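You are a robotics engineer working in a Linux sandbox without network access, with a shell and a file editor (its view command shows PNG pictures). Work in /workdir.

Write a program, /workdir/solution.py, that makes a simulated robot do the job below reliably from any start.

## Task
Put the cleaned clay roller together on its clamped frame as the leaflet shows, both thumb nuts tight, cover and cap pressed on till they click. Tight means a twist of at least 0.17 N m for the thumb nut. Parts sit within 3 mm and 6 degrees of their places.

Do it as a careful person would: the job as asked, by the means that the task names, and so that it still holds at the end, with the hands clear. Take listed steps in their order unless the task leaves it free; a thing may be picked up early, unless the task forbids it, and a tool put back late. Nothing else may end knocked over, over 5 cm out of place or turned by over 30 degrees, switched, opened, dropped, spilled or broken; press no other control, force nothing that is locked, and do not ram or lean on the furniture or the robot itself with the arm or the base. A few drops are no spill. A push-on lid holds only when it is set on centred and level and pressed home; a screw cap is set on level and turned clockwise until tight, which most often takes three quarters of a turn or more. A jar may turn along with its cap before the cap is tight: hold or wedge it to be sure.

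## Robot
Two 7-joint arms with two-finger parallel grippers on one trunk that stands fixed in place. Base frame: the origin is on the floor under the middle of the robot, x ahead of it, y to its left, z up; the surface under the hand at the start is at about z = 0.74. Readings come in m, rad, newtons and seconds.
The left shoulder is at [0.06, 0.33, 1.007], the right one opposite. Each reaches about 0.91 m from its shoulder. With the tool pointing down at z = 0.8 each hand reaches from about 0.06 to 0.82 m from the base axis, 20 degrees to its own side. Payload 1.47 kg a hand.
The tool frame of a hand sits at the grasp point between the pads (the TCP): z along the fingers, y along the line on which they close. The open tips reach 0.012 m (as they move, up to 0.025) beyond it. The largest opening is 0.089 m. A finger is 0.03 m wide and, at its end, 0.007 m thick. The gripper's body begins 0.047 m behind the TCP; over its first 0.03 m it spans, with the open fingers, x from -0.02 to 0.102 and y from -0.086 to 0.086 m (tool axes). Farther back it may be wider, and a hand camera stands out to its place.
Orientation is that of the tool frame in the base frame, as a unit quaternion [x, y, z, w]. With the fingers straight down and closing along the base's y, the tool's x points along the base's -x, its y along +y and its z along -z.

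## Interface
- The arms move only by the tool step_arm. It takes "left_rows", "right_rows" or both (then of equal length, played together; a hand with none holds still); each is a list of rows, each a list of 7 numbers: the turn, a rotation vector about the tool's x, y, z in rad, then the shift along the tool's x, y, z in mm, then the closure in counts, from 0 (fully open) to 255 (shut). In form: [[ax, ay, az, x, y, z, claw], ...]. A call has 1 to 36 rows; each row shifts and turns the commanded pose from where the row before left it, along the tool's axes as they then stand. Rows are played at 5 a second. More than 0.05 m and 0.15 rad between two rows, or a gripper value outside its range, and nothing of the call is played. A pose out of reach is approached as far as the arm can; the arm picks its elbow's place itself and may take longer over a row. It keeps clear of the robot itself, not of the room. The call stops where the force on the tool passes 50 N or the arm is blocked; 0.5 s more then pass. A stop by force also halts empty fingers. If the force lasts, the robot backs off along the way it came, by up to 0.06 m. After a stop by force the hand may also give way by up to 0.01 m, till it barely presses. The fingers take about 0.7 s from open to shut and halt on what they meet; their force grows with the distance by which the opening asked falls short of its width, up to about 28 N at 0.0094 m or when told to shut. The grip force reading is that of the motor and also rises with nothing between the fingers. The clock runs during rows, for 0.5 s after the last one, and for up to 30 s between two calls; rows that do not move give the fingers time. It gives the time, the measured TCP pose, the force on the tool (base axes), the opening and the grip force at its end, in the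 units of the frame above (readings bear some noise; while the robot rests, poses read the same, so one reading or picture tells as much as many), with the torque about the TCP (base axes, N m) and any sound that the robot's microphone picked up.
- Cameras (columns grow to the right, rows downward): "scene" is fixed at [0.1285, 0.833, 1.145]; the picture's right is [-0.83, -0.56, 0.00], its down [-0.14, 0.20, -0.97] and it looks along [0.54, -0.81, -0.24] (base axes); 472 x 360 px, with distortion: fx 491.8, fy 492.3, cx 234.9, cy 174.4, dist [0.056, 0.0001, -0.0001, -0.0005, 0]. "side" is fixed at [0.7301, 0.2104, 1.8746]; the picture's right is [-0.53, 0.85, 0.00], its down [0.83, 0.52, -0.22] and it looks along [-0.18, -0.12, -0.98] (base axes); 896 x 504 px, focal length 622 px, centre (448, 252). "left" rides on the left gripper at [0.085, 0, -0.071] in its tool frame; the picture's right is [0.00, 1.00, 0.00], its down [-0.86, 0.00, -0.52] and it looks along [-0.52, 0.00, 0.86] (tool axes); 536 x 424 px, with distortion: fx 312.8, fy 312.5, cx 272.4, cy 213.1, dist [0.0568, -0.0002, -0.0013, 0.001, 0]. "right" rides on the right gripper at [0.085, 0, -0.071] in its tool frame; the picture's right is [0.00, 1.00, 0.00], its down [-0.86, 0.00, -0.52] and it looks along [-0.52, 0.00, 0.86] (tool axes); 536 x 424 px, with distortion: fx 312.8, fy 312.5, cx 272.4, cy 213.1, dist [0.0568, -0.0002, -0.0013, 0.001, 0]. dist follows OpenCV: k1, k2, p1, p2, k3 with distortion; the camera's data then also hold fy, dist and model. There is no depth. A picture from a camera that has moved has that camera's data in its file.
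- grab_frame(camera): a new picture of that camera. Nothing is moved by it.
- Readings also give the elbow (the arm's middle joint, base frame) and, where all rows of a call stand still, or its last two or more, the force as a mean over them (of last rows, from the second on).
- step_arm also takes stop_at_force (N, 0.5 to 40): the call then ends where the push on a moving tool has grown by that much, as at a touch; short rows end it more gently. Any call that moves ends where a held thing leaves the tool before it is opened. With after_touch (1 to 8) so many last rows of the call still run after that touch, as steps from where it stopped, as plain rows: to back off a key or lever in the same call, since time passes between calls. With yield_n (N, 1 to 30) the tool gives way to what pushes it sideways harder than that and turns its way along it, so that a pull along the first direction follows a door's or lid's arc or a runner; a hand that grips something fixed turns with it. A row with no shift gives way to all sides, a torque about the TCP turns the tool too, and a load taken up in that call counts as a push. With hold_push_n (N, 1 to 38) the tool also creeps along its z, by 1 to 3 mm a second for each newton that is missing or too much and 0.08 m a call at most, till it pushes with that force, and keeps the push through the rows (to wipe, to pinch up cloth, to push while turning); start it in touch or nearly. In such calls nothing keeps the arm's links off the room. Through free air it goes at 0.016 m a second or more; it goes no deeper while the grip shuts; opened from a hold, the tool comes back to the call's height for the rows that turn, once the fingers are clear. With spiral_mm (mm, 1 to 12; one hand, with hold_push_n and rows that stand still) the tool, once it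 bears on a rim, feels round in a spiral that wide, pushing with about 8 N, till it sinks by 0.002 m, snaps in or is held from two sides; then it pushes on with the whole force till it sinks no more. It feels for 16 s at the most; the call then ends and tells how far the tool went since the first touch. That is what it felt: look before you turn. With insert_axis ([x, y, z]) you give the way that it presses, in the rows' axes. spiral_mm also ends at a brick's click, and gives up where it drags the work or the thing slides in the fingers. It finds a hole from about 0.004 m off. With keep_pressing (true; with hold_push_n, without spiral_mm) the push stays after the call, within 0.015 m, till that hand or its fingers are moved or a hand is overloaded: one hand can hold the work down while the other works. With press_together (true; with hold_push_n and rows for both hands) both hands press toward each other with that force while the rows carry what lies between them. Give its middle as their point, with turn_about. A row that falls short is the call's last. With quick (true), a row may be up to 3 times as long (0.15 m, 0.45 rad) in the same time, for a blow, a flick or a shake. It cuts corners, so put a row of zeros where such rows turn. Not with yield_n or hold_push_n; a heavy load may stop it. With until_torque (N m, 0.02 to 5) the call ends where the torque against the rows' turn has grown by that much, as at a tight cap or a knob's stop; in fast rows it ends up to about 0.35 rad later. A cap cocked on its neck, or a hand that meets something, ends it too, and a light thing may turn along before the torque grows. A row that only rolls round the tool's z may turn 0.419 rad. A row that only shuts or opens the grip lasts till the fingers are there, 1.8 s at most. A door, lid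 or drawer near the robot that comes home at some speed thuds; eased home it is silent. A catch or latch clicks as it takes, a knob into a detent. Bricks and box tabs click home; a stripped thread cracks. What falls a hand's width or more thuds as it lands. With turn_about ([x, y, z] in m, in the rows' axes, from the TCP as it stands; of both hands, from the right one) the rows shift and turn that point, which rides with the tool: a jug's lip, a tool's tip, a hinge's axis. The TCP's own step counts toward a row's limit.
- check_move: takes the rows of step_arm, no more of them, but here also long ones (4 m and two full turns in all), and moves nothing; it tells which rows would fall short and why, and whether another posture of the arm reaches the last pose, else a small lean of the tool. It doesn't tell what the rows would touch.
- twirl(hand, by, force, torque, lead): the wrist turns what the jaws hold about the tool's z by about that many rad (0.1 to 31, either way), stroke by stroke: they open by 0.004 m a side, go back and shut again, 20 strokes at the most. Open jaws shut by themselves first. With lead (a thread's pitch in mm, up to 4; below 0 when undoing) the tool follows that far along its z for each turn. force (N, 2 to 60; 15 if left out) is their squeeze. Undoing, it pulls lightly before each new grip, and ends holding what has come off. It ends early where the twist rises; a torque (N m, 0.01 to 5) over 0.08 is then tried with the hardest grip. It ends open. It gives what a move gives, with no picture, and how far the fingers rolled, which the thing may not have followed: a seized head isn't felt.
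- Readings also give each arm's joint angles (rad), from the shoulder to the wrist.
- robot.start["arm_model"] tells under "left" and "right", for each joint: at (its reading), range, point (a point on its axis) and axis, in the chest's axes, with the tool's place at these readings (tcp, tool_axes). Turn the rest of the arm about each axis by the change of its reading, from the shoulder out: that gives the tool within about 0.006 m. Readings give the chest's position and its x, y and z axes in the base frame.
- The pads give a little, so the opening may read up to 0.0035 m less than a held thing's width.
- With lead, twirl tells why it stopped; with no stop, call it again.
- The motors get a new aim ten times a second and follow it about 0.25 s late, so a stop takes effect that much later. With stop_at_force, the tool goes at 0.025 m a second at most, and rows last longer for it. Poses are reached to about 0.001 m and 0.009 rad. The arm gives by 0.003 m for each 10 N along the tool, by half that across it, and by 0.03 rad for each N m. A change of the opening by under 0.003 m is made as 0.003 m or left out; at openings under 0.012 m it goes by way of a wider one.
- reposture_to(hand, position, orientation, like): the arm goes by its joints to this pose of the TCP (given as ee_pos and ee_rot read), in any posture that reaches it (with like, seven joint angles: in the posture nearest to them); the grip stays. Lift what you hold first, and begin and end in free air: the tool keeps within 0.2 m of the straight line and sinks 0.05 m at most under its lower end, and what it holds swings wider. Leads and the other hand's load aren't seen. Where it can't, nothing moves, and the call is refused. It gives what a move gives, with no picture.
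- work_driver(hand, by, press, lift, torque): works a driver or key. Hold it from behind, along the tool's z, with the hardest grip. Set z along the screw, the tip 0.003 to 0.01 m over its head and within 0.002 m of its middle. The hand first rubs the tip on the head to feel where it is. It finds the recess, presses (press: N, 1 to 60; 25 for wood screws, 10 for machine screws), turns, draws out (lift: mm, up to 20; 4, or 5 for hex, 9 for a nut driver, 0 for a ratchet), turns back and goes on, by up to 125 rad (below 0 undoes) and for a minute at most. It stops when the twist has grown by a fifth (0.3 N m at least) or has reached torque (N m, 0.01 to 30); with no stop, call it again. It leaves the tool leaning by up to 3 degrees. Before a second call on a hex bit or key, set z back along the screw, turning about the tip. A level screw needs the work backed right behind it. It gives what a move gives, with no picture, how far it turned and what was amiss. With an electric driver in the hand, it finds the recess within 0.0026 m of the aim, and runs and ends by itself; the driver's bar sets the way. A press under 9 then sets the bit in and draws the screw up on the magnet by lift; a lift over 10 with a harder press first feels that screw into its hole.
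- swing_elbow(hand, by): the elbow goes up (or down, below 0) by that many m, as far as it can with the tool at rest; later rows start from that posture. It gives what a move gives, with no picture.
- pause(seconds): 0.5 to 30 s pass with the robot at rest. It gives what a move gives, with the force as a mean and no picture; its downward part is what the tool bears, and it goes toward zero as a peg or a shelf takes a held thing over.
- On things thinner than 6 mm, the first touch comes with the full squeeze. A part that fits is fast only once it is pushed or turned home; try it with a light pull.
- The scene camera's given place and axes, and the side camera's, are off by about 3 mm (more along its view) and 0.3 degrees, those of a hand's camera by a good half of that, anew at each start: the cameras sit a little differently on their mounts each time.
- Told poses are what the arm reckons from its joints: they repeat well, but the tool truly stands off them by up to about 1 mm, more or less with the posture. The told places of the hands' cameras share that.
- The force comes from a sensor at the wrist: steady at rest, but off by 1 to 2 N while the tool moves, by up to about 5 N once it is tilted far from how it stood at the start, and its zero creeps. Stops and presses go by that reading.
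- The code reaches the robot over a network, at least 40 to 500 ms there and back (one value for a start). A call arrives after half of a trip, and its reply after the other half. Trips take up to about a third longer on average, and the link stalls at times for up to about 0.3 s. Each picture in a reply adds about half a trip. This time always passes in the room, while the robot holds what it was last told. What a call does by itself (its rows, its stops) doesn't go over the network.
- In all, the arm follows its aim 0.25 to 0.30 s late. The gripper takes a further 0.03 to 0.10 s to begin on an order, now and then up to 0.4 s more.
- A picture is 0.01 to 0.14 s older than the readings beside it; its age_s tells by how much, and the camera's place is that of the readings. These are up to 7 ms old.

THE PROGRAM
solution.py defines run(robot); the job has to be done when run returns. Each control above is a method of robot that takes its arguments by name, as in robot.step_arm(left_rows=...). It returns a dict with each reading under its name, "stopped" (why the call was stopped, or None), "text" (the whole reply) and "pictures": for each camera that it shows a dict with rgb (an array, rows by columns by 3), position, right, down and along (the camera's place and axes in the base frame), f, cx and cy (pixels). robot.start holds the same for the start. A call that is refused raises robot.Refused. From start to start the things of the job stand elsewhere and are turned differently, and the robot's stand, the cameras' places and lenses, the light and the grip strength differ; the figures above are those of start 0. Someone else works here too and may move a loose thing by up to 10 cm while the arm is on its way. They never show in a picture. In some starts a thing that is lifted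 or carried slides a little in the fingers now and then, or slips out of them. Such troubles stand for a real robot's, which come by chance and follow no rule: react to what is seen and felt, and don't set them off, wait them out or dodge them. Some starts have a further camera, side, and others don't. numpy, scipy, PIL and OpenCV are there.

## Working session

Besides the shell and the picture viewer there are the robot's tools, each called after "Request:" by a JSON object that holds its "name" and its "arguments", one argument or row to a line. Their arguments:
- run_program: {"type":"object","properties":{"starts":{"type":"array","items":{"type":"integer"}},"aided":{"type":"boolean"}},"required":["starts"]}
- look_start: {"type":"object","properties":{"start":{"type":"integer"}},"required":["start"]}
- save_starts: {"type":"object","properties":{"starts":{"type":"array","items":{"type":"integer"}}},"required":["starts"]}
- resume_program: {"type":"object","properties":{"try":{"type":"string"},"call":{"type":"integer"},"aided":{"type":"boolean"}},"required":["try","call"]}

Start 0 reads:
clock: 0.0
left_ee_pos: [0.3887, 0.2505, 1.0636]
left_ee_rot: [0.0, 1.0, 0.0, 0.001]
left_ft_force: [0.0, 0.0, 0.0]
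left_wrist_torque: [0.0, 0.0, 0.0]
left_opening: 0.0888
left_finger_force: 0.1
left_joint angles: [1.318, -0.745, -0.749, 2.189, -0.48, 1.55, -2.412]
left_elbow: [0.0519, 0.5041, 1.249]
right_ee_pos: [0.3809, -0.0872, 1.1067]
right_ee_rot: [-0.001, 1.0, 0.001, -0.002]
right_ft_force: [0.0, 0.0, 0.0]
right_wrist_torque: [0.0, 0.0, 0.0]
right_opening: 0.0888
right_finger_force: 0.0
right_joint angles: [0.791, -0.25, -0.124, 1.899, -0.028, 1.492, -2.468]
right_elbow: [0.049, -0.3501, 1.304]
chest position: [-0.0, -0.0001, 1.0071]
chest axes: [[1.0, -0.0002, 0.0], [0.0002, 1.0, 0.0], [0.0, 0.0, 1.0]]
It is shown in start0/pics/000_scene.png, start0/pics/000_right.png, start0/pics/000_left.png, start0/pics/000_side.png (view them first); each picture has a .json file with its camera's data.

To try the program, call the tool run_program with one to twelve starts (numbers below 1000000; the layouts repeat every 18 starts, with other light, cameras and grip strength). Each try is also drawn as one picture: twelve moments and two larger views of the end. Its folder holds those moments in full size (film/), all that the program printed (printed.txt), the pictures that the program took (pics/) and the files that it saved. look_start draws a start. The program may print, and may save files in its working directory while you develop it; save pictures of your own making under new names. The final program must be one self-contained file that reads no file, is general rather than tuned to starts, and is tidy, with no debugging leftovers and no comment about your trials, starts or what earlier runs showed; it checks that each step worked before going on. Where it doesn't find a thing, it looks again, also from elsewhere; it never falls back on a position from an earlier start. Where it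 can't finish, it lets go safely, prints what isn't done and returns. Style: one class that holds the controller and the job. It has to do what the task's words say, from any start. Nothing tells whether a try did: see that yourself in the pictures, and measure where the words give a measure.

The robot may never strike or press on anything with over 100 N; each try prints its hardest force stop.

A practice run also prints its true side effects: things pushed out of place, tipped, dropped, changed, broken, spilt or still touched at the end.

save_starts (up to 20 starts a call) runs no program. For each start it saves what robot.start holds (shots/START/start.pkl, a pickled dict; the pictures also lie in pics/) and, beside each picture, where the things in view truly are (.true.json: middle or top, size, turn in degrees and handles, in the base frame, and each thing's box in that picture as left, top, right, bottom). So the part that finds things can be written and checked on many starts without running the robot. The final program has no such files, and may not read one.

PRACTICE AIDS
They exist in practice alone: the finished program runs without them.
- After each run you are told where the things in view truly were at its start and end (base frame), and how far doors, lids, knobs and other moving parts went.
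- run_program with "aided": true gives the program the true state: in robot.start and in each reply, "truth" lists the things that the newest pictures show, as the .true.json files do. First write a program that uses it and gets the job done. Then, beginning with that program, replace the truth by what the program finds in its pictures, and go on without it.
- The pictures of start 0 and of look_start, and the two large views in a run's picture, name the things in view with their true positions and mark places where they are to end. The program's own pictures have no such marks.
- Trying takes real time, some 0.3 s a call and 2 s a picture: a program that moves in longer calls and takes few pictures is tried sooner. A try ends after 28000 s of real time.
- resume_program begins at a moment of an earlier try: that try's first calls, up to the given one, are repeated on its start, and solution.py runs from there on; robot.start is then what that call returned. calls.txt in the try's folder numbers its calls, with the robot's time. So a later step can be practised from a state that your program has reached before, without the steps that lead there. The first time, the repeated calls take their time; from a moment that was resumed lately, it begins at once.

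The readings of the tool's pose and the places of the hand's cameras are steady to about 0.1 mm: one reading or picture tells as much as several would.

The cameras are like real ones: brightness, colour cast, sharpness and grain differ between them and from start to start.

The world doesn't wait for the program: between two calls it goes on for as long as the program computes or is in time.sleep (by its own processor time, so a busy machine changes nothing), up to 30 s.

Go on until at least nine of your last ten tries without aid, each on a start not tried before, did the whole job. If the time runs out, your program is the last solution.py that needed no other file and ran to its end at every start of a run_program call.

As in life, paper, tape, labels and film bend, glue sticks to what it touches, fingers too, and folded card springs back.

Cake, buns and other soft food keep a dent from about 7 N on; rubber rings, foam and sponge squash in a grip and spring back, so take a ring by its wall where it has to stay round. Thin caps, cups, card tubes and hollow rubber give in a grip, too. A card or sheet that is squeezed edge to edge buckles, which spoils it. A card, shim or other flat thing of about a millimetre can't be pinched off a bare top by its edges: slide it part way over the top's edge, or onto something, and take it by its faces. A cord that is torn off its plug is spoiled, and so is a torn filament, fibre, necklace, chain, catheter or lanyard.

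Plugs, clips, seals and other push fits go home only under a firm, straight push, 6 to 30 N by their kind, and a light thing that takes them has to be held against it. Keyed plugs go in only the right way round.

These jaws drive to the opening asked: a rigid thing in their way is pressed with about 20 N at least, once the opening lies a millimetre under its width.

```bash
cd /workdir; ls -laR . | head -60; nproc; free -g; python3 -c "import cv2, scipy, numpy; print(cv2.__version__, scipy.__version__, numpy.__version__)"; cat start0/pics/*.json
```

```text
.:
total 16
drwxr-xr-x  4 agent agent 4096 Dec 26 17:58 .
drwxr-xr-x 22 root  root  4096 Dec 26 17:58 ..
drwxr-xr-x  2 agent agent 4096 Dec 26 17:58 pics
drwxr-xr-x  3 agent agent 4096 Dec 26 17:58 start0

./pics:
total 8
drwxr-xr-x 2 agent agent 4096 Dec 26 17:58 .
drwxr-xr-x 4 agent agent 4096 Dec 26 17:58 ..

./start0:
total 12
drwxr-xr-x 3 agent agent 4096 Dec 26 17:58 .
drwxr-xr-x 4 agent agent 4096 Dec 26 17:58 ..
drwxr-xr-x 2 agent agent 4096 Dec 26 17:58 pics

./start0/pics:
total 1552
drwxr-xr-x 2 agent agent   4096 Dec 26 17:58 .
drwxr-xr-x 3 agent agent   4096 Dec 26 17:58 ..
-rw-r--r-- 1 agent agent    271 Jan  1  1970 000_left.json
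-rw-r--r-- 1 agent agent 303352 Jan  1  1970 000_left.png
-rw-r--r-- 1 agent agent    271 Jan  1  1970 000_right.json
-rw-r--r-- 1 agent agent 315230 Jan  1  1970 000_right.png
-rw-r--r-- 1 agent agent    275 Jan  1  1970 000_scene.json
-rw-r--r-- 1 agent agent 246862 Jan  1  1970 000_scene.png
-rw-r--r-- 1 agent agent    198 Jan  1  1970 000_side.json
-rw-r--r-- 1 agent agent 690218 Jan  1  1970 000_side.png
2
               total        used        free      shared  buff/cache   available
Mem:               3           0           3           0           0           3
Swap:              0           0           0
4.12.0 1.16.1 2.3.5
{"position": [0.3031, 0.2504, 1.134], "right": [0.001, 1.0, 0.0004], "down": [0.8543, -0.001, 0.5197], "along": [0.5197, -0.0002, -0.8543], "f": 312.8, "cx": 272.4, "cy": 213.1, "fy": 312.5, "dist": [0.0568, -0.0002, -0.0013, 0.001, 0], "model": "radial", "age_s": 0.031}{"position": [0.2944, -0.0879, 1.1774], "right": [-0.0007, 1.0, 0.0012], "down": [0.8568, 0.0, 0.5156], "along": [0.5156, 0.0014, -0.8568], "f": 312.8, "cx": 272.4, "cy": 213.1, "fy": 312.5, "dist": [0.0568, -0.0002, -0.0013, 0.001, 0], "model": "radial", "age_s": 0.047}{"position": [0.1285, 0.833, 1.145], "right": [-0.8307, -0.5567, 0.0], "down": [-0.1356, 0.2024, -0.9699], "along": [0.5399, -0.8057, -0.2436], "f": 491.8, "cx": 234.9, "cy": 174.4, "fy": 492.3, "dist": [0.056, 0.0001, -0.0001, -0.0005, 0], "model": "radial", "age_s": 0.059}{"position": [0.7301, 0.2104, 1.8746], "right": [-0.5323, 0.8466, 0.0], "down": [0.8262, 0.5194, -0.2183], "along": [-0.1848, -0.1162, -0.9759], "f": 621.9, "cx": 448.0, "cy": 252.0, "age_s": 0.093}
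```

View /workdir/start0/pics/000_scene.png

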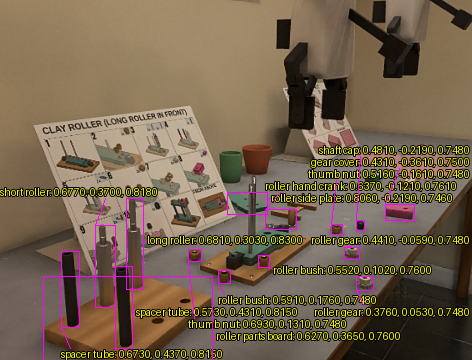

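View /workdir/start0/pics/000_right.png

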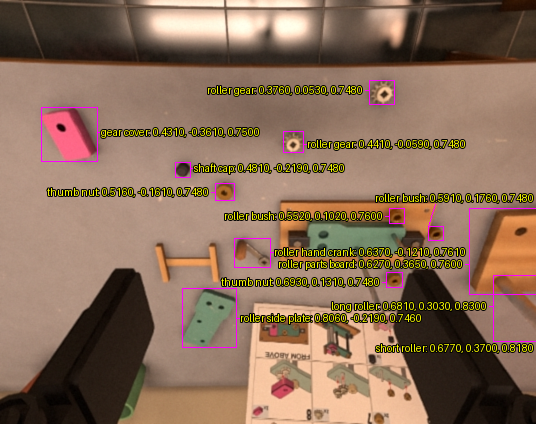

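View /workdir/start0/pics/000_left.png

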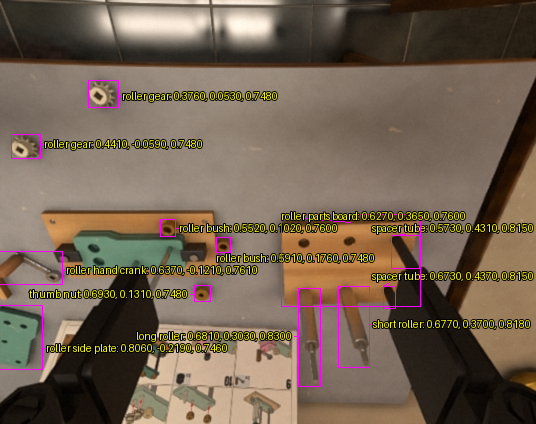

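View /workdir/start0/pics/000_side.png

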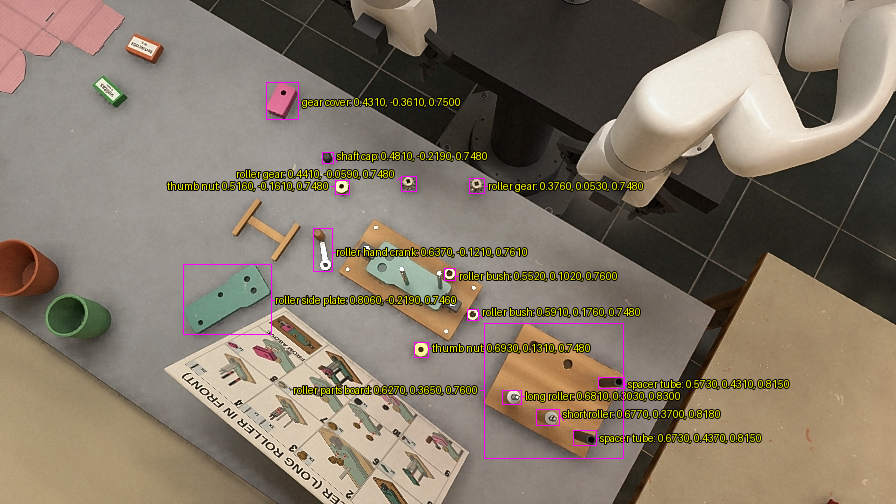

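Request:
{"name": "save_starts", "arguments": {
  "starts": [0,1,2,3,4,5,6,7,8,9,10,11,12,13,14,15,16,17]
}}

```text
shots/0: start.pkl, pics/000_scene.true.json, pics/000_right.true.json, pics/000_left.true.json, pics/000_side.true.json
shots/1: start.pkl, pics/000_scene.true.json, pics/000_right.true.json, pics/000_left.true.json, pics/000_side.true.json
shots/2: start.pkl, pics/000_scene.true.json, pics/000_right.true.json, pics/000_left.true.json, pics/000_side.true.json
shots/3: start.pkl, pics/000_scene.true.json, pics/000_right.true.json, pics/000_left.true.json, pics/000_side.true.json
shots/4: start.pkl, pics/000_scene.true.json, pics/000_right.true.json, pics/000_left.true.json, pics/000_side.true.json
shots/5: start.pkl, pics/000_scene.true.json, pics/000_right.true.json, pics/000_left.true.json, pics/000_side.true.json
shots/6: start.pkl, pics/000_scene.true.json, pics/000_right.true.json, pics/000_left.true.json, pics/000_side.true.json
shots/7: start.pkl, pics/000_scene.true.json, pics/000_right.true.json, pics/000_left.true.json, pics/000_side.true.json
shots/8: start.pkl, pics/000_scene.true.json, pics/000_right.true.json, pics/000_left.true.json, pics/000_side.true.json
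shots/9: start.pkl, pics/000_scene.true.json, pics/000_right.true.json, pics/000_left.true.json, pics/000_side.true.json
shots/10: start.pkl, pics/000_scene.true.json, pics/000_right.true.json, pics/000_left.true.json, pics/000_side.true.json
shots/11: start.pkl, pics/000_scene.true.json, pics/000_right.true.json, pics/000_left.true.json, pics/000_side.true.json
shots/12: start.pkl, pics/000_scene.true.json, pics/000_right.true.json, pics/000_left.true.json, pics/000_side.true.json
shots/13: start.pkl, pics/000_scene.true.json, pics/000_right.true.json, pics/000_left.true.json, pics/000_side.true.json
shots/14: start.pkl, pics/000_scene.true.json, pics/000_right.true.json, pics/000_left.true.json, pics/000_side.true.json
shots/15: start.pkl, pics/000_scene.true.json, pics/000_right.true.json, pics/000_left.true.json, pics/000_side.true.json
shots/16: start.pkl, pics/000_scene.true.json, pics/000_right.true.json, pics/000_left.true.json, pics/000_side.true.json
shots/17: start.pkl, pics/000_scene.true.json, pics/000_right.true.json, pics/000_left.true.json, pics/000_side.true.json
```

```bash
cd /workdir; ls shots/0 shots/0/pics; cat shots/0/pics/000_side.true.json; python3 -c "
import pickle
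d=pickle.load(open('shots/0/start.pkl','rb'))
for k,v in d.items():
    if k=='pictures':
        for c,p in v.items(): print(c,{a:(b if a!='rgb' else b.shape) for a,b in p.items()})
    else: print(k,':',v)
"
```

```text
shots/0:
pics
start.pkl

shots/0/pics:
000_left.json
000_left.png
000_left.true.json
000_right.json
000_right.png
000_right.true.json
000_scene.json
000_scene.png
000_scene.true.json
000_side.json
000_side.png
000_side.true.json
{"time_s": 0.0, "things": [{"name": "roller bush", "centre": [0.552, 0.102, 0.76], "size": [0.019, 0.019, 0.017], "yaw": -6.0, "tilt": 0, "foot_top_z": [0.752, 0.769], "box": [444, 268, 455, 280]}, {"name": "long roller", "centre": [0.681, 0.303, 0.83], "size": [0.022, 0.022, 0.167], "yaw": -87.0, "tilt": 0, "foot_top_z": [0.746, 0.913], "box": [502, 390, 521, 404]}, {"name": "roller gear", "centre": [0.441, -0.059, 0.748], "size": [0.029, 0.029, 0.016], "yaw": 142.0, "tilt": 0, "foot_top_z": [0.74, 0.756], "box": [401, 176, 416, 191]}, {"name": "roller bush", "centre": [0.591, 0.176, 0.748], "size": [0.019, 0.019, 0.017], "yaw": -121.0, "tilt": 0, "foot_top_z": [0.74, 0.757], "box": [467, 309, 478, 320]}, {"name": "short roller", "centre": [0.677, 0.37, 0.818], "size": [0.022, 0.022, 0.144], "yaw": -87.0, "tilt": 0, "foot_top_z": [0.746, 0.89], "box": [536, 409, 559, 425]}, {"name": "roller gear", "centre": [0.376, 0.053, 0.748], "size": [0.029, 0.029, 0.016], "yaw": 137.0, "tilt": 0, "foot_top_z": [0.74, 0.756], "box": [469, 178, 484, 193]}, {"name": "spacer tube", "centre": [0.673, 0.437, 0.815], "size": [0.015, 0.015, 0.109], "yaw": -87.0, "tilt": 0, "foot_top_z": [0.761, 0.87], "box": [573, 430, 596, 445]}, {"name": "spacer tube", "centre": [0.573, 0.431, 0.815], "size": [0.015, 0.015, 0.109], "yaw": -87.0, "tilt": 0, "foot_top_z":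 [0.761, 0.87], "box": [598, 377, 624, 388]}, {"name": "roller side plate", "centre": [0.806, -0.219, 0.746], "size": [0.152, 0.066, 0.012], "yaw": 154.0, "tilt": 0, "foot_top_z": [0.74, 0.752], "box": [183, 264, 271, 334]}, {"name": "roller hand crank", "centre": [0.637, -0.121, 0.761], "size": [0.073, 0.019, 0.043], "yaw": -136.0, "tilt": 0, "foot_top_z": [0.74, 0.783], "box": [313, 228, 332, 271]}, {"name": "thumb nut", "centre": [0.516, -0.161, 0.748], "size": [0.024, 0.024, 0.016], "yaw": -40.0, "tilt": 0, "foot_top_z": [0.74, 0.756], "box": [335, 180, 349, 194]}, {"name": "thumb nut", "centre": [0.693, 0.131, 0.748], "size": [0.024, 0.024, 0.016], "yaw": 160.0, "tilt": 0, "foot_top_z": [0.74, 0.756], "box": [414, 342, 428, 357]}, {"name": "gear cover", "centre": [0.431, -0.361, 0.75], "size": [0.037, 0.062, 0.021], "yaw": -80.0, "tilt": 0, "foot_top_z": [0.74, 0.761], "box": [266, 82, 298, 119]}, {"name": "shaft cap", "centre": [0.481, -0.219, 0.748], "size": [0.018, 0.018, 0.017], "yaw": -44.0, "tilt": 0, "foot_top_z": [0.74, 0.757], "box": [322, 152, 333, 163]}, {"name": "roller parts board", "centre": [0.627, 0.365, 0.76], "size": [0.195, 0.16, 0.041], "yaw": -87.0, "tilt": 0, "foot_top_z": [0.74, 0.781], "box": [484, 323, 623, 458]}]}stopped : None
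text : clock: 0.0
left_ee_pos: [0.3887, 0.2505, 1.0636]
left_ee_rot: [0.0, 1.0, 0.0, 0.001]
left_ft_force: [0.0, 0.0, 0.0]
left_wrist_torque: [0.0, 0.0, 0.0]
left_opening: 0.0888
left_finger_force: 0.1
left_joint angles: [1.318, -0.745, -0.749, 2.189, -0.48, 1.55, -2.412]
left_elbow: [0.0519, 0.5041, 1.249]
right_ee_pos: [0.3809, -0.0872, 1.1067]
right_ee_rot: [-0.001, 1.0, 0.001, -0.002]
right_ft_force: [0.0, 0.0, 0.0]
right_wrist_torque: [0.0, 0.0, 0.0]
right_opening: 0.0888
right_finger_force: 0.0
right_joint angles: [0.791, -0.25, -0.124, 1.899, -0.028, 1.492, -2.468]
right_elbow: [0.049, -0.3501, 1.304]
chest position: [-0.0, -0.0001, 1.0071]
chest axes: [[1.0, -0.0002, 0.0], [0.0002, 1.0, 0.0], [0.0, 0.0, 1.0]]
clock : 0.0
left_ee_pos : [0.3887, 0.2505, 1.0636]
left_ee_rot : [0.0, 1.0, 0.0, 0.001]
left_ft_force : [0.0, 0.0, 0.0]
left_wrist_torque : [0.0, 0.0, 0.0]
left_opening : 0.0888
left_finger_force : 0.1
left_joint angles : [1.318, -0.745, -0.749, 2.189, -0.48, 1.55, -2.412]
left_elbow : [0.0519, 0.5041, 1.249]
right_ee_pos : [0.3809, -0.0872, 1.1067]
right_ee_rot : [-0.001, 1.0, 0.001, -0.002]
right_ft_force : [0.0, 0.0, 0.0]
right_wrist_torque : [0.0, 0.0, 0.0]
right_opening : 0.0888
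right_finger_force : 0.0
right_joint angles : [0.791, -0.25, -0.124, 1.899, -0.028, 1.492, -2.468]
right_elbow : [0.049, -0.3501, 1.304]
chest position : [-0.0, -0.0001, 1.0071]
chest axes : [[1.0, -0.0002, 0.0], [0.0002, 1.0, 0.0], [0.0, 0.0, 1.0]]
scene {'position': array([0.1285, 0.833 , 1.145 ]), 'right': array([-0.8307, -0.5567,  0.    ]), 'down': array([-0.1356,  0.2024, -0.9699]), 'along': array([ 0.5399, -0.8057, -0.2436]), 'f': 491.8, 'cx': 234.9, 'cy': 174.4, 'fy': 492.3, 'dist': array([ 0.056 ,  0.0001, -0.0001, -0.0005,  0.    ]), 'model': 'radial', 'age_s': 0.059, 'rgb': (360, 472, 3)}
right {'position': array([ 0.2944, -0.0879,  1.1774]), 'right': array([-7.0e-04,  1.0e+00,  1.2e-03]), 'down': array([0.8568, 0.    , 0.5156]), 'along': array([ 0.5156,  0.0014, -0.8568]), 'f': 312.8, 'cx': 272.4, 'cy': 213.1, 'fy': 312.5, 'dist': array([ 0.0568, -0.0002, -0.0013,  0.001 ,  0.    ]), 'model': 'radial', 'age_s': 0.047, 'rgb': (424, 536, 3)}
left {'position': array([0.3031, 0.2504, 1.134 ]), 'right': array([1.e-03, 1.e+00, 4.e-04]), 'down': array([ 0.8543, -0.001 ,  0.5197]), 'along': array([ 5.197e-01, -2.000e-04, -8.543e-01]), 'f': 312.8, 'cx': 272.4, 'cy': 213.1, 'fy': 312.5, 'dist': array([ 0.0568, -0.0002, -0.0013,  0.001 ,  0.    ]), 'model': 'radial', 'age_s': 0.031, 'rgb': (424, 536, 3)}
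side {'position': array([0.7301, 0.2104, 1.8746]), 'right': array([-0.5323,  0.8466,  0.    ]), 'down': array([ 0.8262,  0.5194, -0.2183]), 'along': array([-0.1848, -0.1162, -0.9759]), 'f': 621.9, 'cx': 448.0, 'cy': 252.0, 'age_s': 0.093, 'rgb': (504, 896, 3)}
arm_model : {'left': {'at': [1.31807, -0.74473, -0.74805, 2.18812, -0.48031, 1.5495, -2.41205], 'range': [[-3.05433, 3.05433], [-2.02458, 2.05949], [-3.05433, 3.05433], [-0.05236, 3.15905], [-3.05433, 3.05433], [-1.65806, 3.10669], [-3.05433, 3.05433]], 'point': [[0.06, 0.33, 0.0], [0.06, 0.33, 0.0], [0.0103, 0.5223, 0.2154], [0.052, 0.5038, 0.2415], [0.3321, 0.3011, 0.3032], [0.3321, 0.3011, 0.3032], [0.3888, 0.2505, 0.2063]], 'axis': [[0.0, 0.0, -1.0], [0.9682, 0.2501, 0.0], [0.1695, -0.6562, -0.7353], [0.5847, 0.6676, -0.461], [-0.745, 0.6667, 0.0206], [0.6669, 0.7452, 0.0011], [-0.0012, -0.0004, 1.0]], 'slides': [False, False, False, False, False, False, False], 'tcp': [0.389, 0.2505, 0.0565], 'tool_axes': [[-1.0, 0.0004, -0.0012], [0.0004, 1.0, 0.0004], [0.0012, 0.0004, -1.0]]}, 'right': {'at': [0.79151, -0.24906, -0.12339, 1.89822, -0.0274, 1.49226, -2.46877], 'range': [[-3.05433, 3.05433], [-2.02458, 2.05949], [-3.05433, 3.05433], [-0.05236, 3.15905], [-3.05433, 3.05433], [-1.65806, 3.10669], [-3.05433, 3.05433]], 'point': [[0.06, -0.33, 0.0], [0.06, -0.33, 0.0], [0.0092, -0.3814, 0.284], [0.0493, -0.35, 0.2968], [0.3223, -0.1348, 0.3466], [0.3223, -0.1348, 0.3466], [0.3814, -0.0872, 0.2495]], 'axis': [[0.0, 0.0, 1.0], [-0.7114, 0.7028, 0.0], [-0.1732, -0.1753, 0.9691], [-0.6222, 0.7823, 0.0303], [0.7786, 0.6224, -0.0801], [-0.6242, 0.7813, 0.0031], [-0.0033, 0.0013, -1.0]], 'slides': [False, False, False, False, False, False, False], 'tcp': [0.3809, -0.087, 0.0997], 'tool_axes': [[-1.0, -0.0013, 0.0033], [-0.0012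, 1.0, 0.0014], [-0.0033, 0.0013, -1.0]]}}
```

```bash
cd /workdir; cat > mont.py <<'E'
import pickle,sys,numpy as np
from PIL import Image, ImageDraw
def load(i): return pickle.load(open(f'shots/{i}/start.pkl','rb'))
if __name__=='__main__':
    for cam in ['side','scene']:
        for part in range(2):
            ims=[]
            for i in range(part*9,part*9+9):
                d=load(i)
                if cam in d['pictures']:
                    im=Image.fromarray(d['pictures'][cam]['rgb'])
                    ImageDraw.Draw(im).text((5,5),str(i),fill=(255,255,0))
                    ims.append(im)
            w=max(i.width for i in ims);h=max(i.height for i in ims)
            M=Image.new('RGB',(w*3,h*3))
            for k,im in enumerate(ims): M.paste(im,((k%3)*w,(k//3)*h))
            if M.width>2000: M=M.resize((2000,int(M.height*2000/M.width)),Image.LANCZOS)
            M.save(f'/tmp/m_{cam}{part}.png')
    for i in range(18):
        d=load(i); print(i,d['left_ee_pos'],d['right_ee_pos'],d['chest position'],{c:(p['rgb'].shape[:2],p['f'],np.round(p['position'],2).tolist()) for c,p in d['pictures'].items()})
E
python3 mont.py
```

```text
0 [0.3887, 0.2505, 1.0636] [0.3809, -0.0872, 1.1067] [-0.0, -0.0001, 1.0071] {'scene': ((360, 472), 491.8, [0.13, 0.83, 1.14]), 'right': ((424, 536), 312.8, [0.29, -0.09, 1.18]), 'left': ((424, 536), 312.8, [0.3, 0.25, 1.13]), 'side': ((504, 896), 621.9, [0.73, 0.21, 1.87])}
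1 [0.434, 0.3769, 1.0651] [0.4621, -0.0205, 1.0812] [0.0, -0.0002, 1.0069] {'scene': ((360, 472), 489.7, [0.03, -0.69, 1.21]), 'right': ((424, 536), 312.8, [0.38, -0.02, 1.15]), 'left': ((424, 536), 312.8, [0.35, 0.38, 1.14]), 'side': ((504, 896), 635.5, [0.29, 0.01, 1.87])}
2 [0.4136, 0.3944, 1.0947] [0.3828, -0.0826, 1.1345] [-0.0001, 0.0001, 1.007] {'scene': ((360, 472), 423.8, [0.11, -0.73, 1.33]), 'right': ((424, 536), 312.8, [0.3, -0.08, 1.2]), 'left': ((424, 536), 312.8, [0.33, 0.39, 1.17]), 'side': ((504, 896), 565.5, [0.32, 0.09, 1.91])}
3 [0.3794, 0.0948, 1.1104] [0.3409, -0.1915, 1.1385] [0.0, 0.0001, 1.0071] {'scene': ((360, 472), 458.6, [0.11, 0.74, 1.15]), 'right': ((424, 536), 312.8, [0.26, -0.19, 1.21]), 'left': ((424, 536), 312.8, [0.29, 0.09, 1.18]), 'side': ((504, 896), 583.8, [0.37, 0.06, 1.84])}
4 [0.4091, 0.2164, 1.0953] [0.3856, -0.0701, 1.1273] [-0.0001, -0.0, 1.0072] {'scene': ((360, 472), 491.8, [-0.03, -0.96, 1.38]), 'right': ((424, 536), 312.8, [0.3, -0.07, 1.2]), 'left': ((424, 536), 312.8, [0.32, 0.22, 1.17]), 'side': ((504, 896), 692.4, [0.85, 0.34, 2.16])}
5 [0.4124, 0.2097, 1.0659] [0.3513, -0.1737, 1.1282] [0.0001, 0.0002, 1.0069] {'scene': ((360, 472), 475.1, [0.1, 0.82, 1.09]), 'right': ((424, 536), 312.8, [0.27, -0.18, 1.2]), 'left': ((424, 536), 312.8, [0.33, 0.21, 1.14]), 'side': ((504, 896), 600.9, [0.75, -0.09, 1.8])}
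6 [0.3676, 0.133, 1.147] [0.3602, -0.1531, 1.1262] [-0.0001, -0.0001, 1.0069] {'scene': ((360, 472), 491.8, [0.04, 0.85, 1.17]), 'right': ((424, 536), 312.8, [0.28, -0.16, 1.2]), 'left': ((424, 536), 312.8, [0.28, 0.13, 1.22]), 'side': ((504, 896), 635.8, [0.62, -0.01, 1.95])}
7 [0.3698, 0.1294, 1.1128] [0.3743, -0.1144, 1.0718] [0.0001, -0.0001, 1.007] {'scene': ((360, 472), 491.8, [0.0, 0.7, 1.3]), 'right': ((424, 536), 312.8, [0.29, -0.11, 1.14]), 'left': ((424, 536), 312.8, [0.28, 0.13, 1.18]), 'side': ((504, 896), 692.4, [0.43, 0.02, 2.24])}
8 [0.3715, 0.2772, 1.1409] [0.3864, -0.0618, 1.0868] [-0.0, -0.0, 1.007] {'scene': ((360, 472), 476.4, [0.13, 0.92, 1.22]), 'right': ((424, 536), 312.8, [0.3, -0.06, 1.16]), 'left': ((424, 536), 312.8, [0.29, 0.28, 1.21]), 'side': ((504, 896), 557.5, [0.82, 0.09, 1.88])}
9 [0.332, 0.2084, 1.1366] [0.3801, -0.095, 1.0995] [0.0002, 0.0001, 1.0069] {'scene': ((360, 472), 491.8, [0.15, 1.0, 1.14]), 'right': ((424, 536), 312.8, [0.3, -0.09, 1.17]), 'left': ((424, 536), 312.8, [0.25, 0.21, 1.21]), 'side': ((504, 896), 578.2, [0.57, 0.22, 1.93])}
10 [0.3872, 0.254, 1.0578] [0.3871, -0.0584, 1.0817] [-0.0002, -0.0, 1.0069] {'scene': ((360, 472), 467.6, [0.0, -0.68, 1.23]), 'right': ((424, 536), 312.8, [0.3, -0.06, 1.15]), 'left': ((424, 536), 312.8, [0.3, 0.25, 1.13]), 'side': ((504, 896), 520.3, [0.54, -0.05, 1.9])}
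11 [0.3651, 0.2846, 1.0828] [0.3862, -0.07, 1.1421] [0.0001, 0.0001, 1.0069] {'scene': ((360, 472), 418.0, [0.28, -0.65, 1.29]), 'right': ((424, 536), 312.8, [0.3, -0.07, 1.21]), 'left': ((424, 536), 312.8, [0.28, 0.28, 1.15]), 'side': ((504, 896), 692.2, [0.39, 0.22, 1.84])}
12 [0.417, 0.2009, 1.0787] [0.3779, -0.1041, 1.1563] [0.0001, 0.0001, 1.007] {'scene': ((360, 472), 462.7, [0.31, 0.8, 1.13]), 'right': ((424, 536), 312.8, [0.29, -0.1, 1.23]), 'left': ((424, 536), 312.8, [0.33, 0.2, 1.15]), 'side': ((504, 896), 569.6, [0.57, 0.13, 1.76])}
13 [0.3356, 0.3186, 1.1198] [0.3193, 0.0237, 1.1557] [0.0001, 0.0003, 1.007] {'scene': ((360, 472), 444.4, [0.33, 1.02, 1.21]), 'right': ((424, 536), 312.8, [0.23, 0.02, 1.23]), 'left': ((424, 536), 312.8, [0.25, 0.32, 1.19]), 'side': ((504, 896), 562.7, [0.23, -0.06, 1.88])}
14 [0.3202, 0.2258, 1.1514] [0.3859, -0.0652, 1.1118] [-0.0, -0.0002, 1.007] {'scene': ((360, 472), 389.5, [0.37, 0.92, 1.14]), 'right': ((424, 536), 312.8, [0.3, -0.07, 1.18]), 'left': ((424, 536), 312.8, [0.24, 0.23, 1.22]), 'side': ((504, 896), 618.1, [0.35, 0.23, 1.83])}
15 [0.4236, 0.1864, 1.0742] [0.3672, -0.1366, 1.0976] [-0.0001, 0.0002, 1.0071] {'scene': ((360, 472), 491.8, [-0.12, -0.76, 1.27]), 'right': ((424, 536), 312.8, [0.28, -0.14, 1.17]), 'left': ((424, 536), 312.8, [0.34, 0.19, 1.14]), 'side': ((504, 896), 670.9, [0.31, -0.14, 1.91])}
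16 [0.3766, 0.1076, 1.1257] [0.341, -0.1934, 1.1173] [0.0, 0.0, 1.007] {'scene': ((360, 472), 416.3, [0.15, -1.03, 1.35]), 'right': ((424, 536), 312.8, [0.25, -0.19, 1.19]), 'left': ((424, 536), 312.8, [0.29, 0.11, 1.2]), 'side': ((504, 896), 582.6, [0.3, -0.33, 1.91])}
17 [0.4605, 0.3624, 1.0619] [0.4628, -0.0202, 1.1075] [0.0001, 0.0002, 1.007] {'scene': ((360, 472), 471.5, [0.21, 0.92, 1.29]), 'right': ((424, 536), 312.8, [0.38, -0.02, 1.18]), 'left': ((424, 536), 312.8, [0.38, 0.36, 1.13]), 'side': ((504, 896), 692.4, [0.36, 0.22, 1.92])}
```

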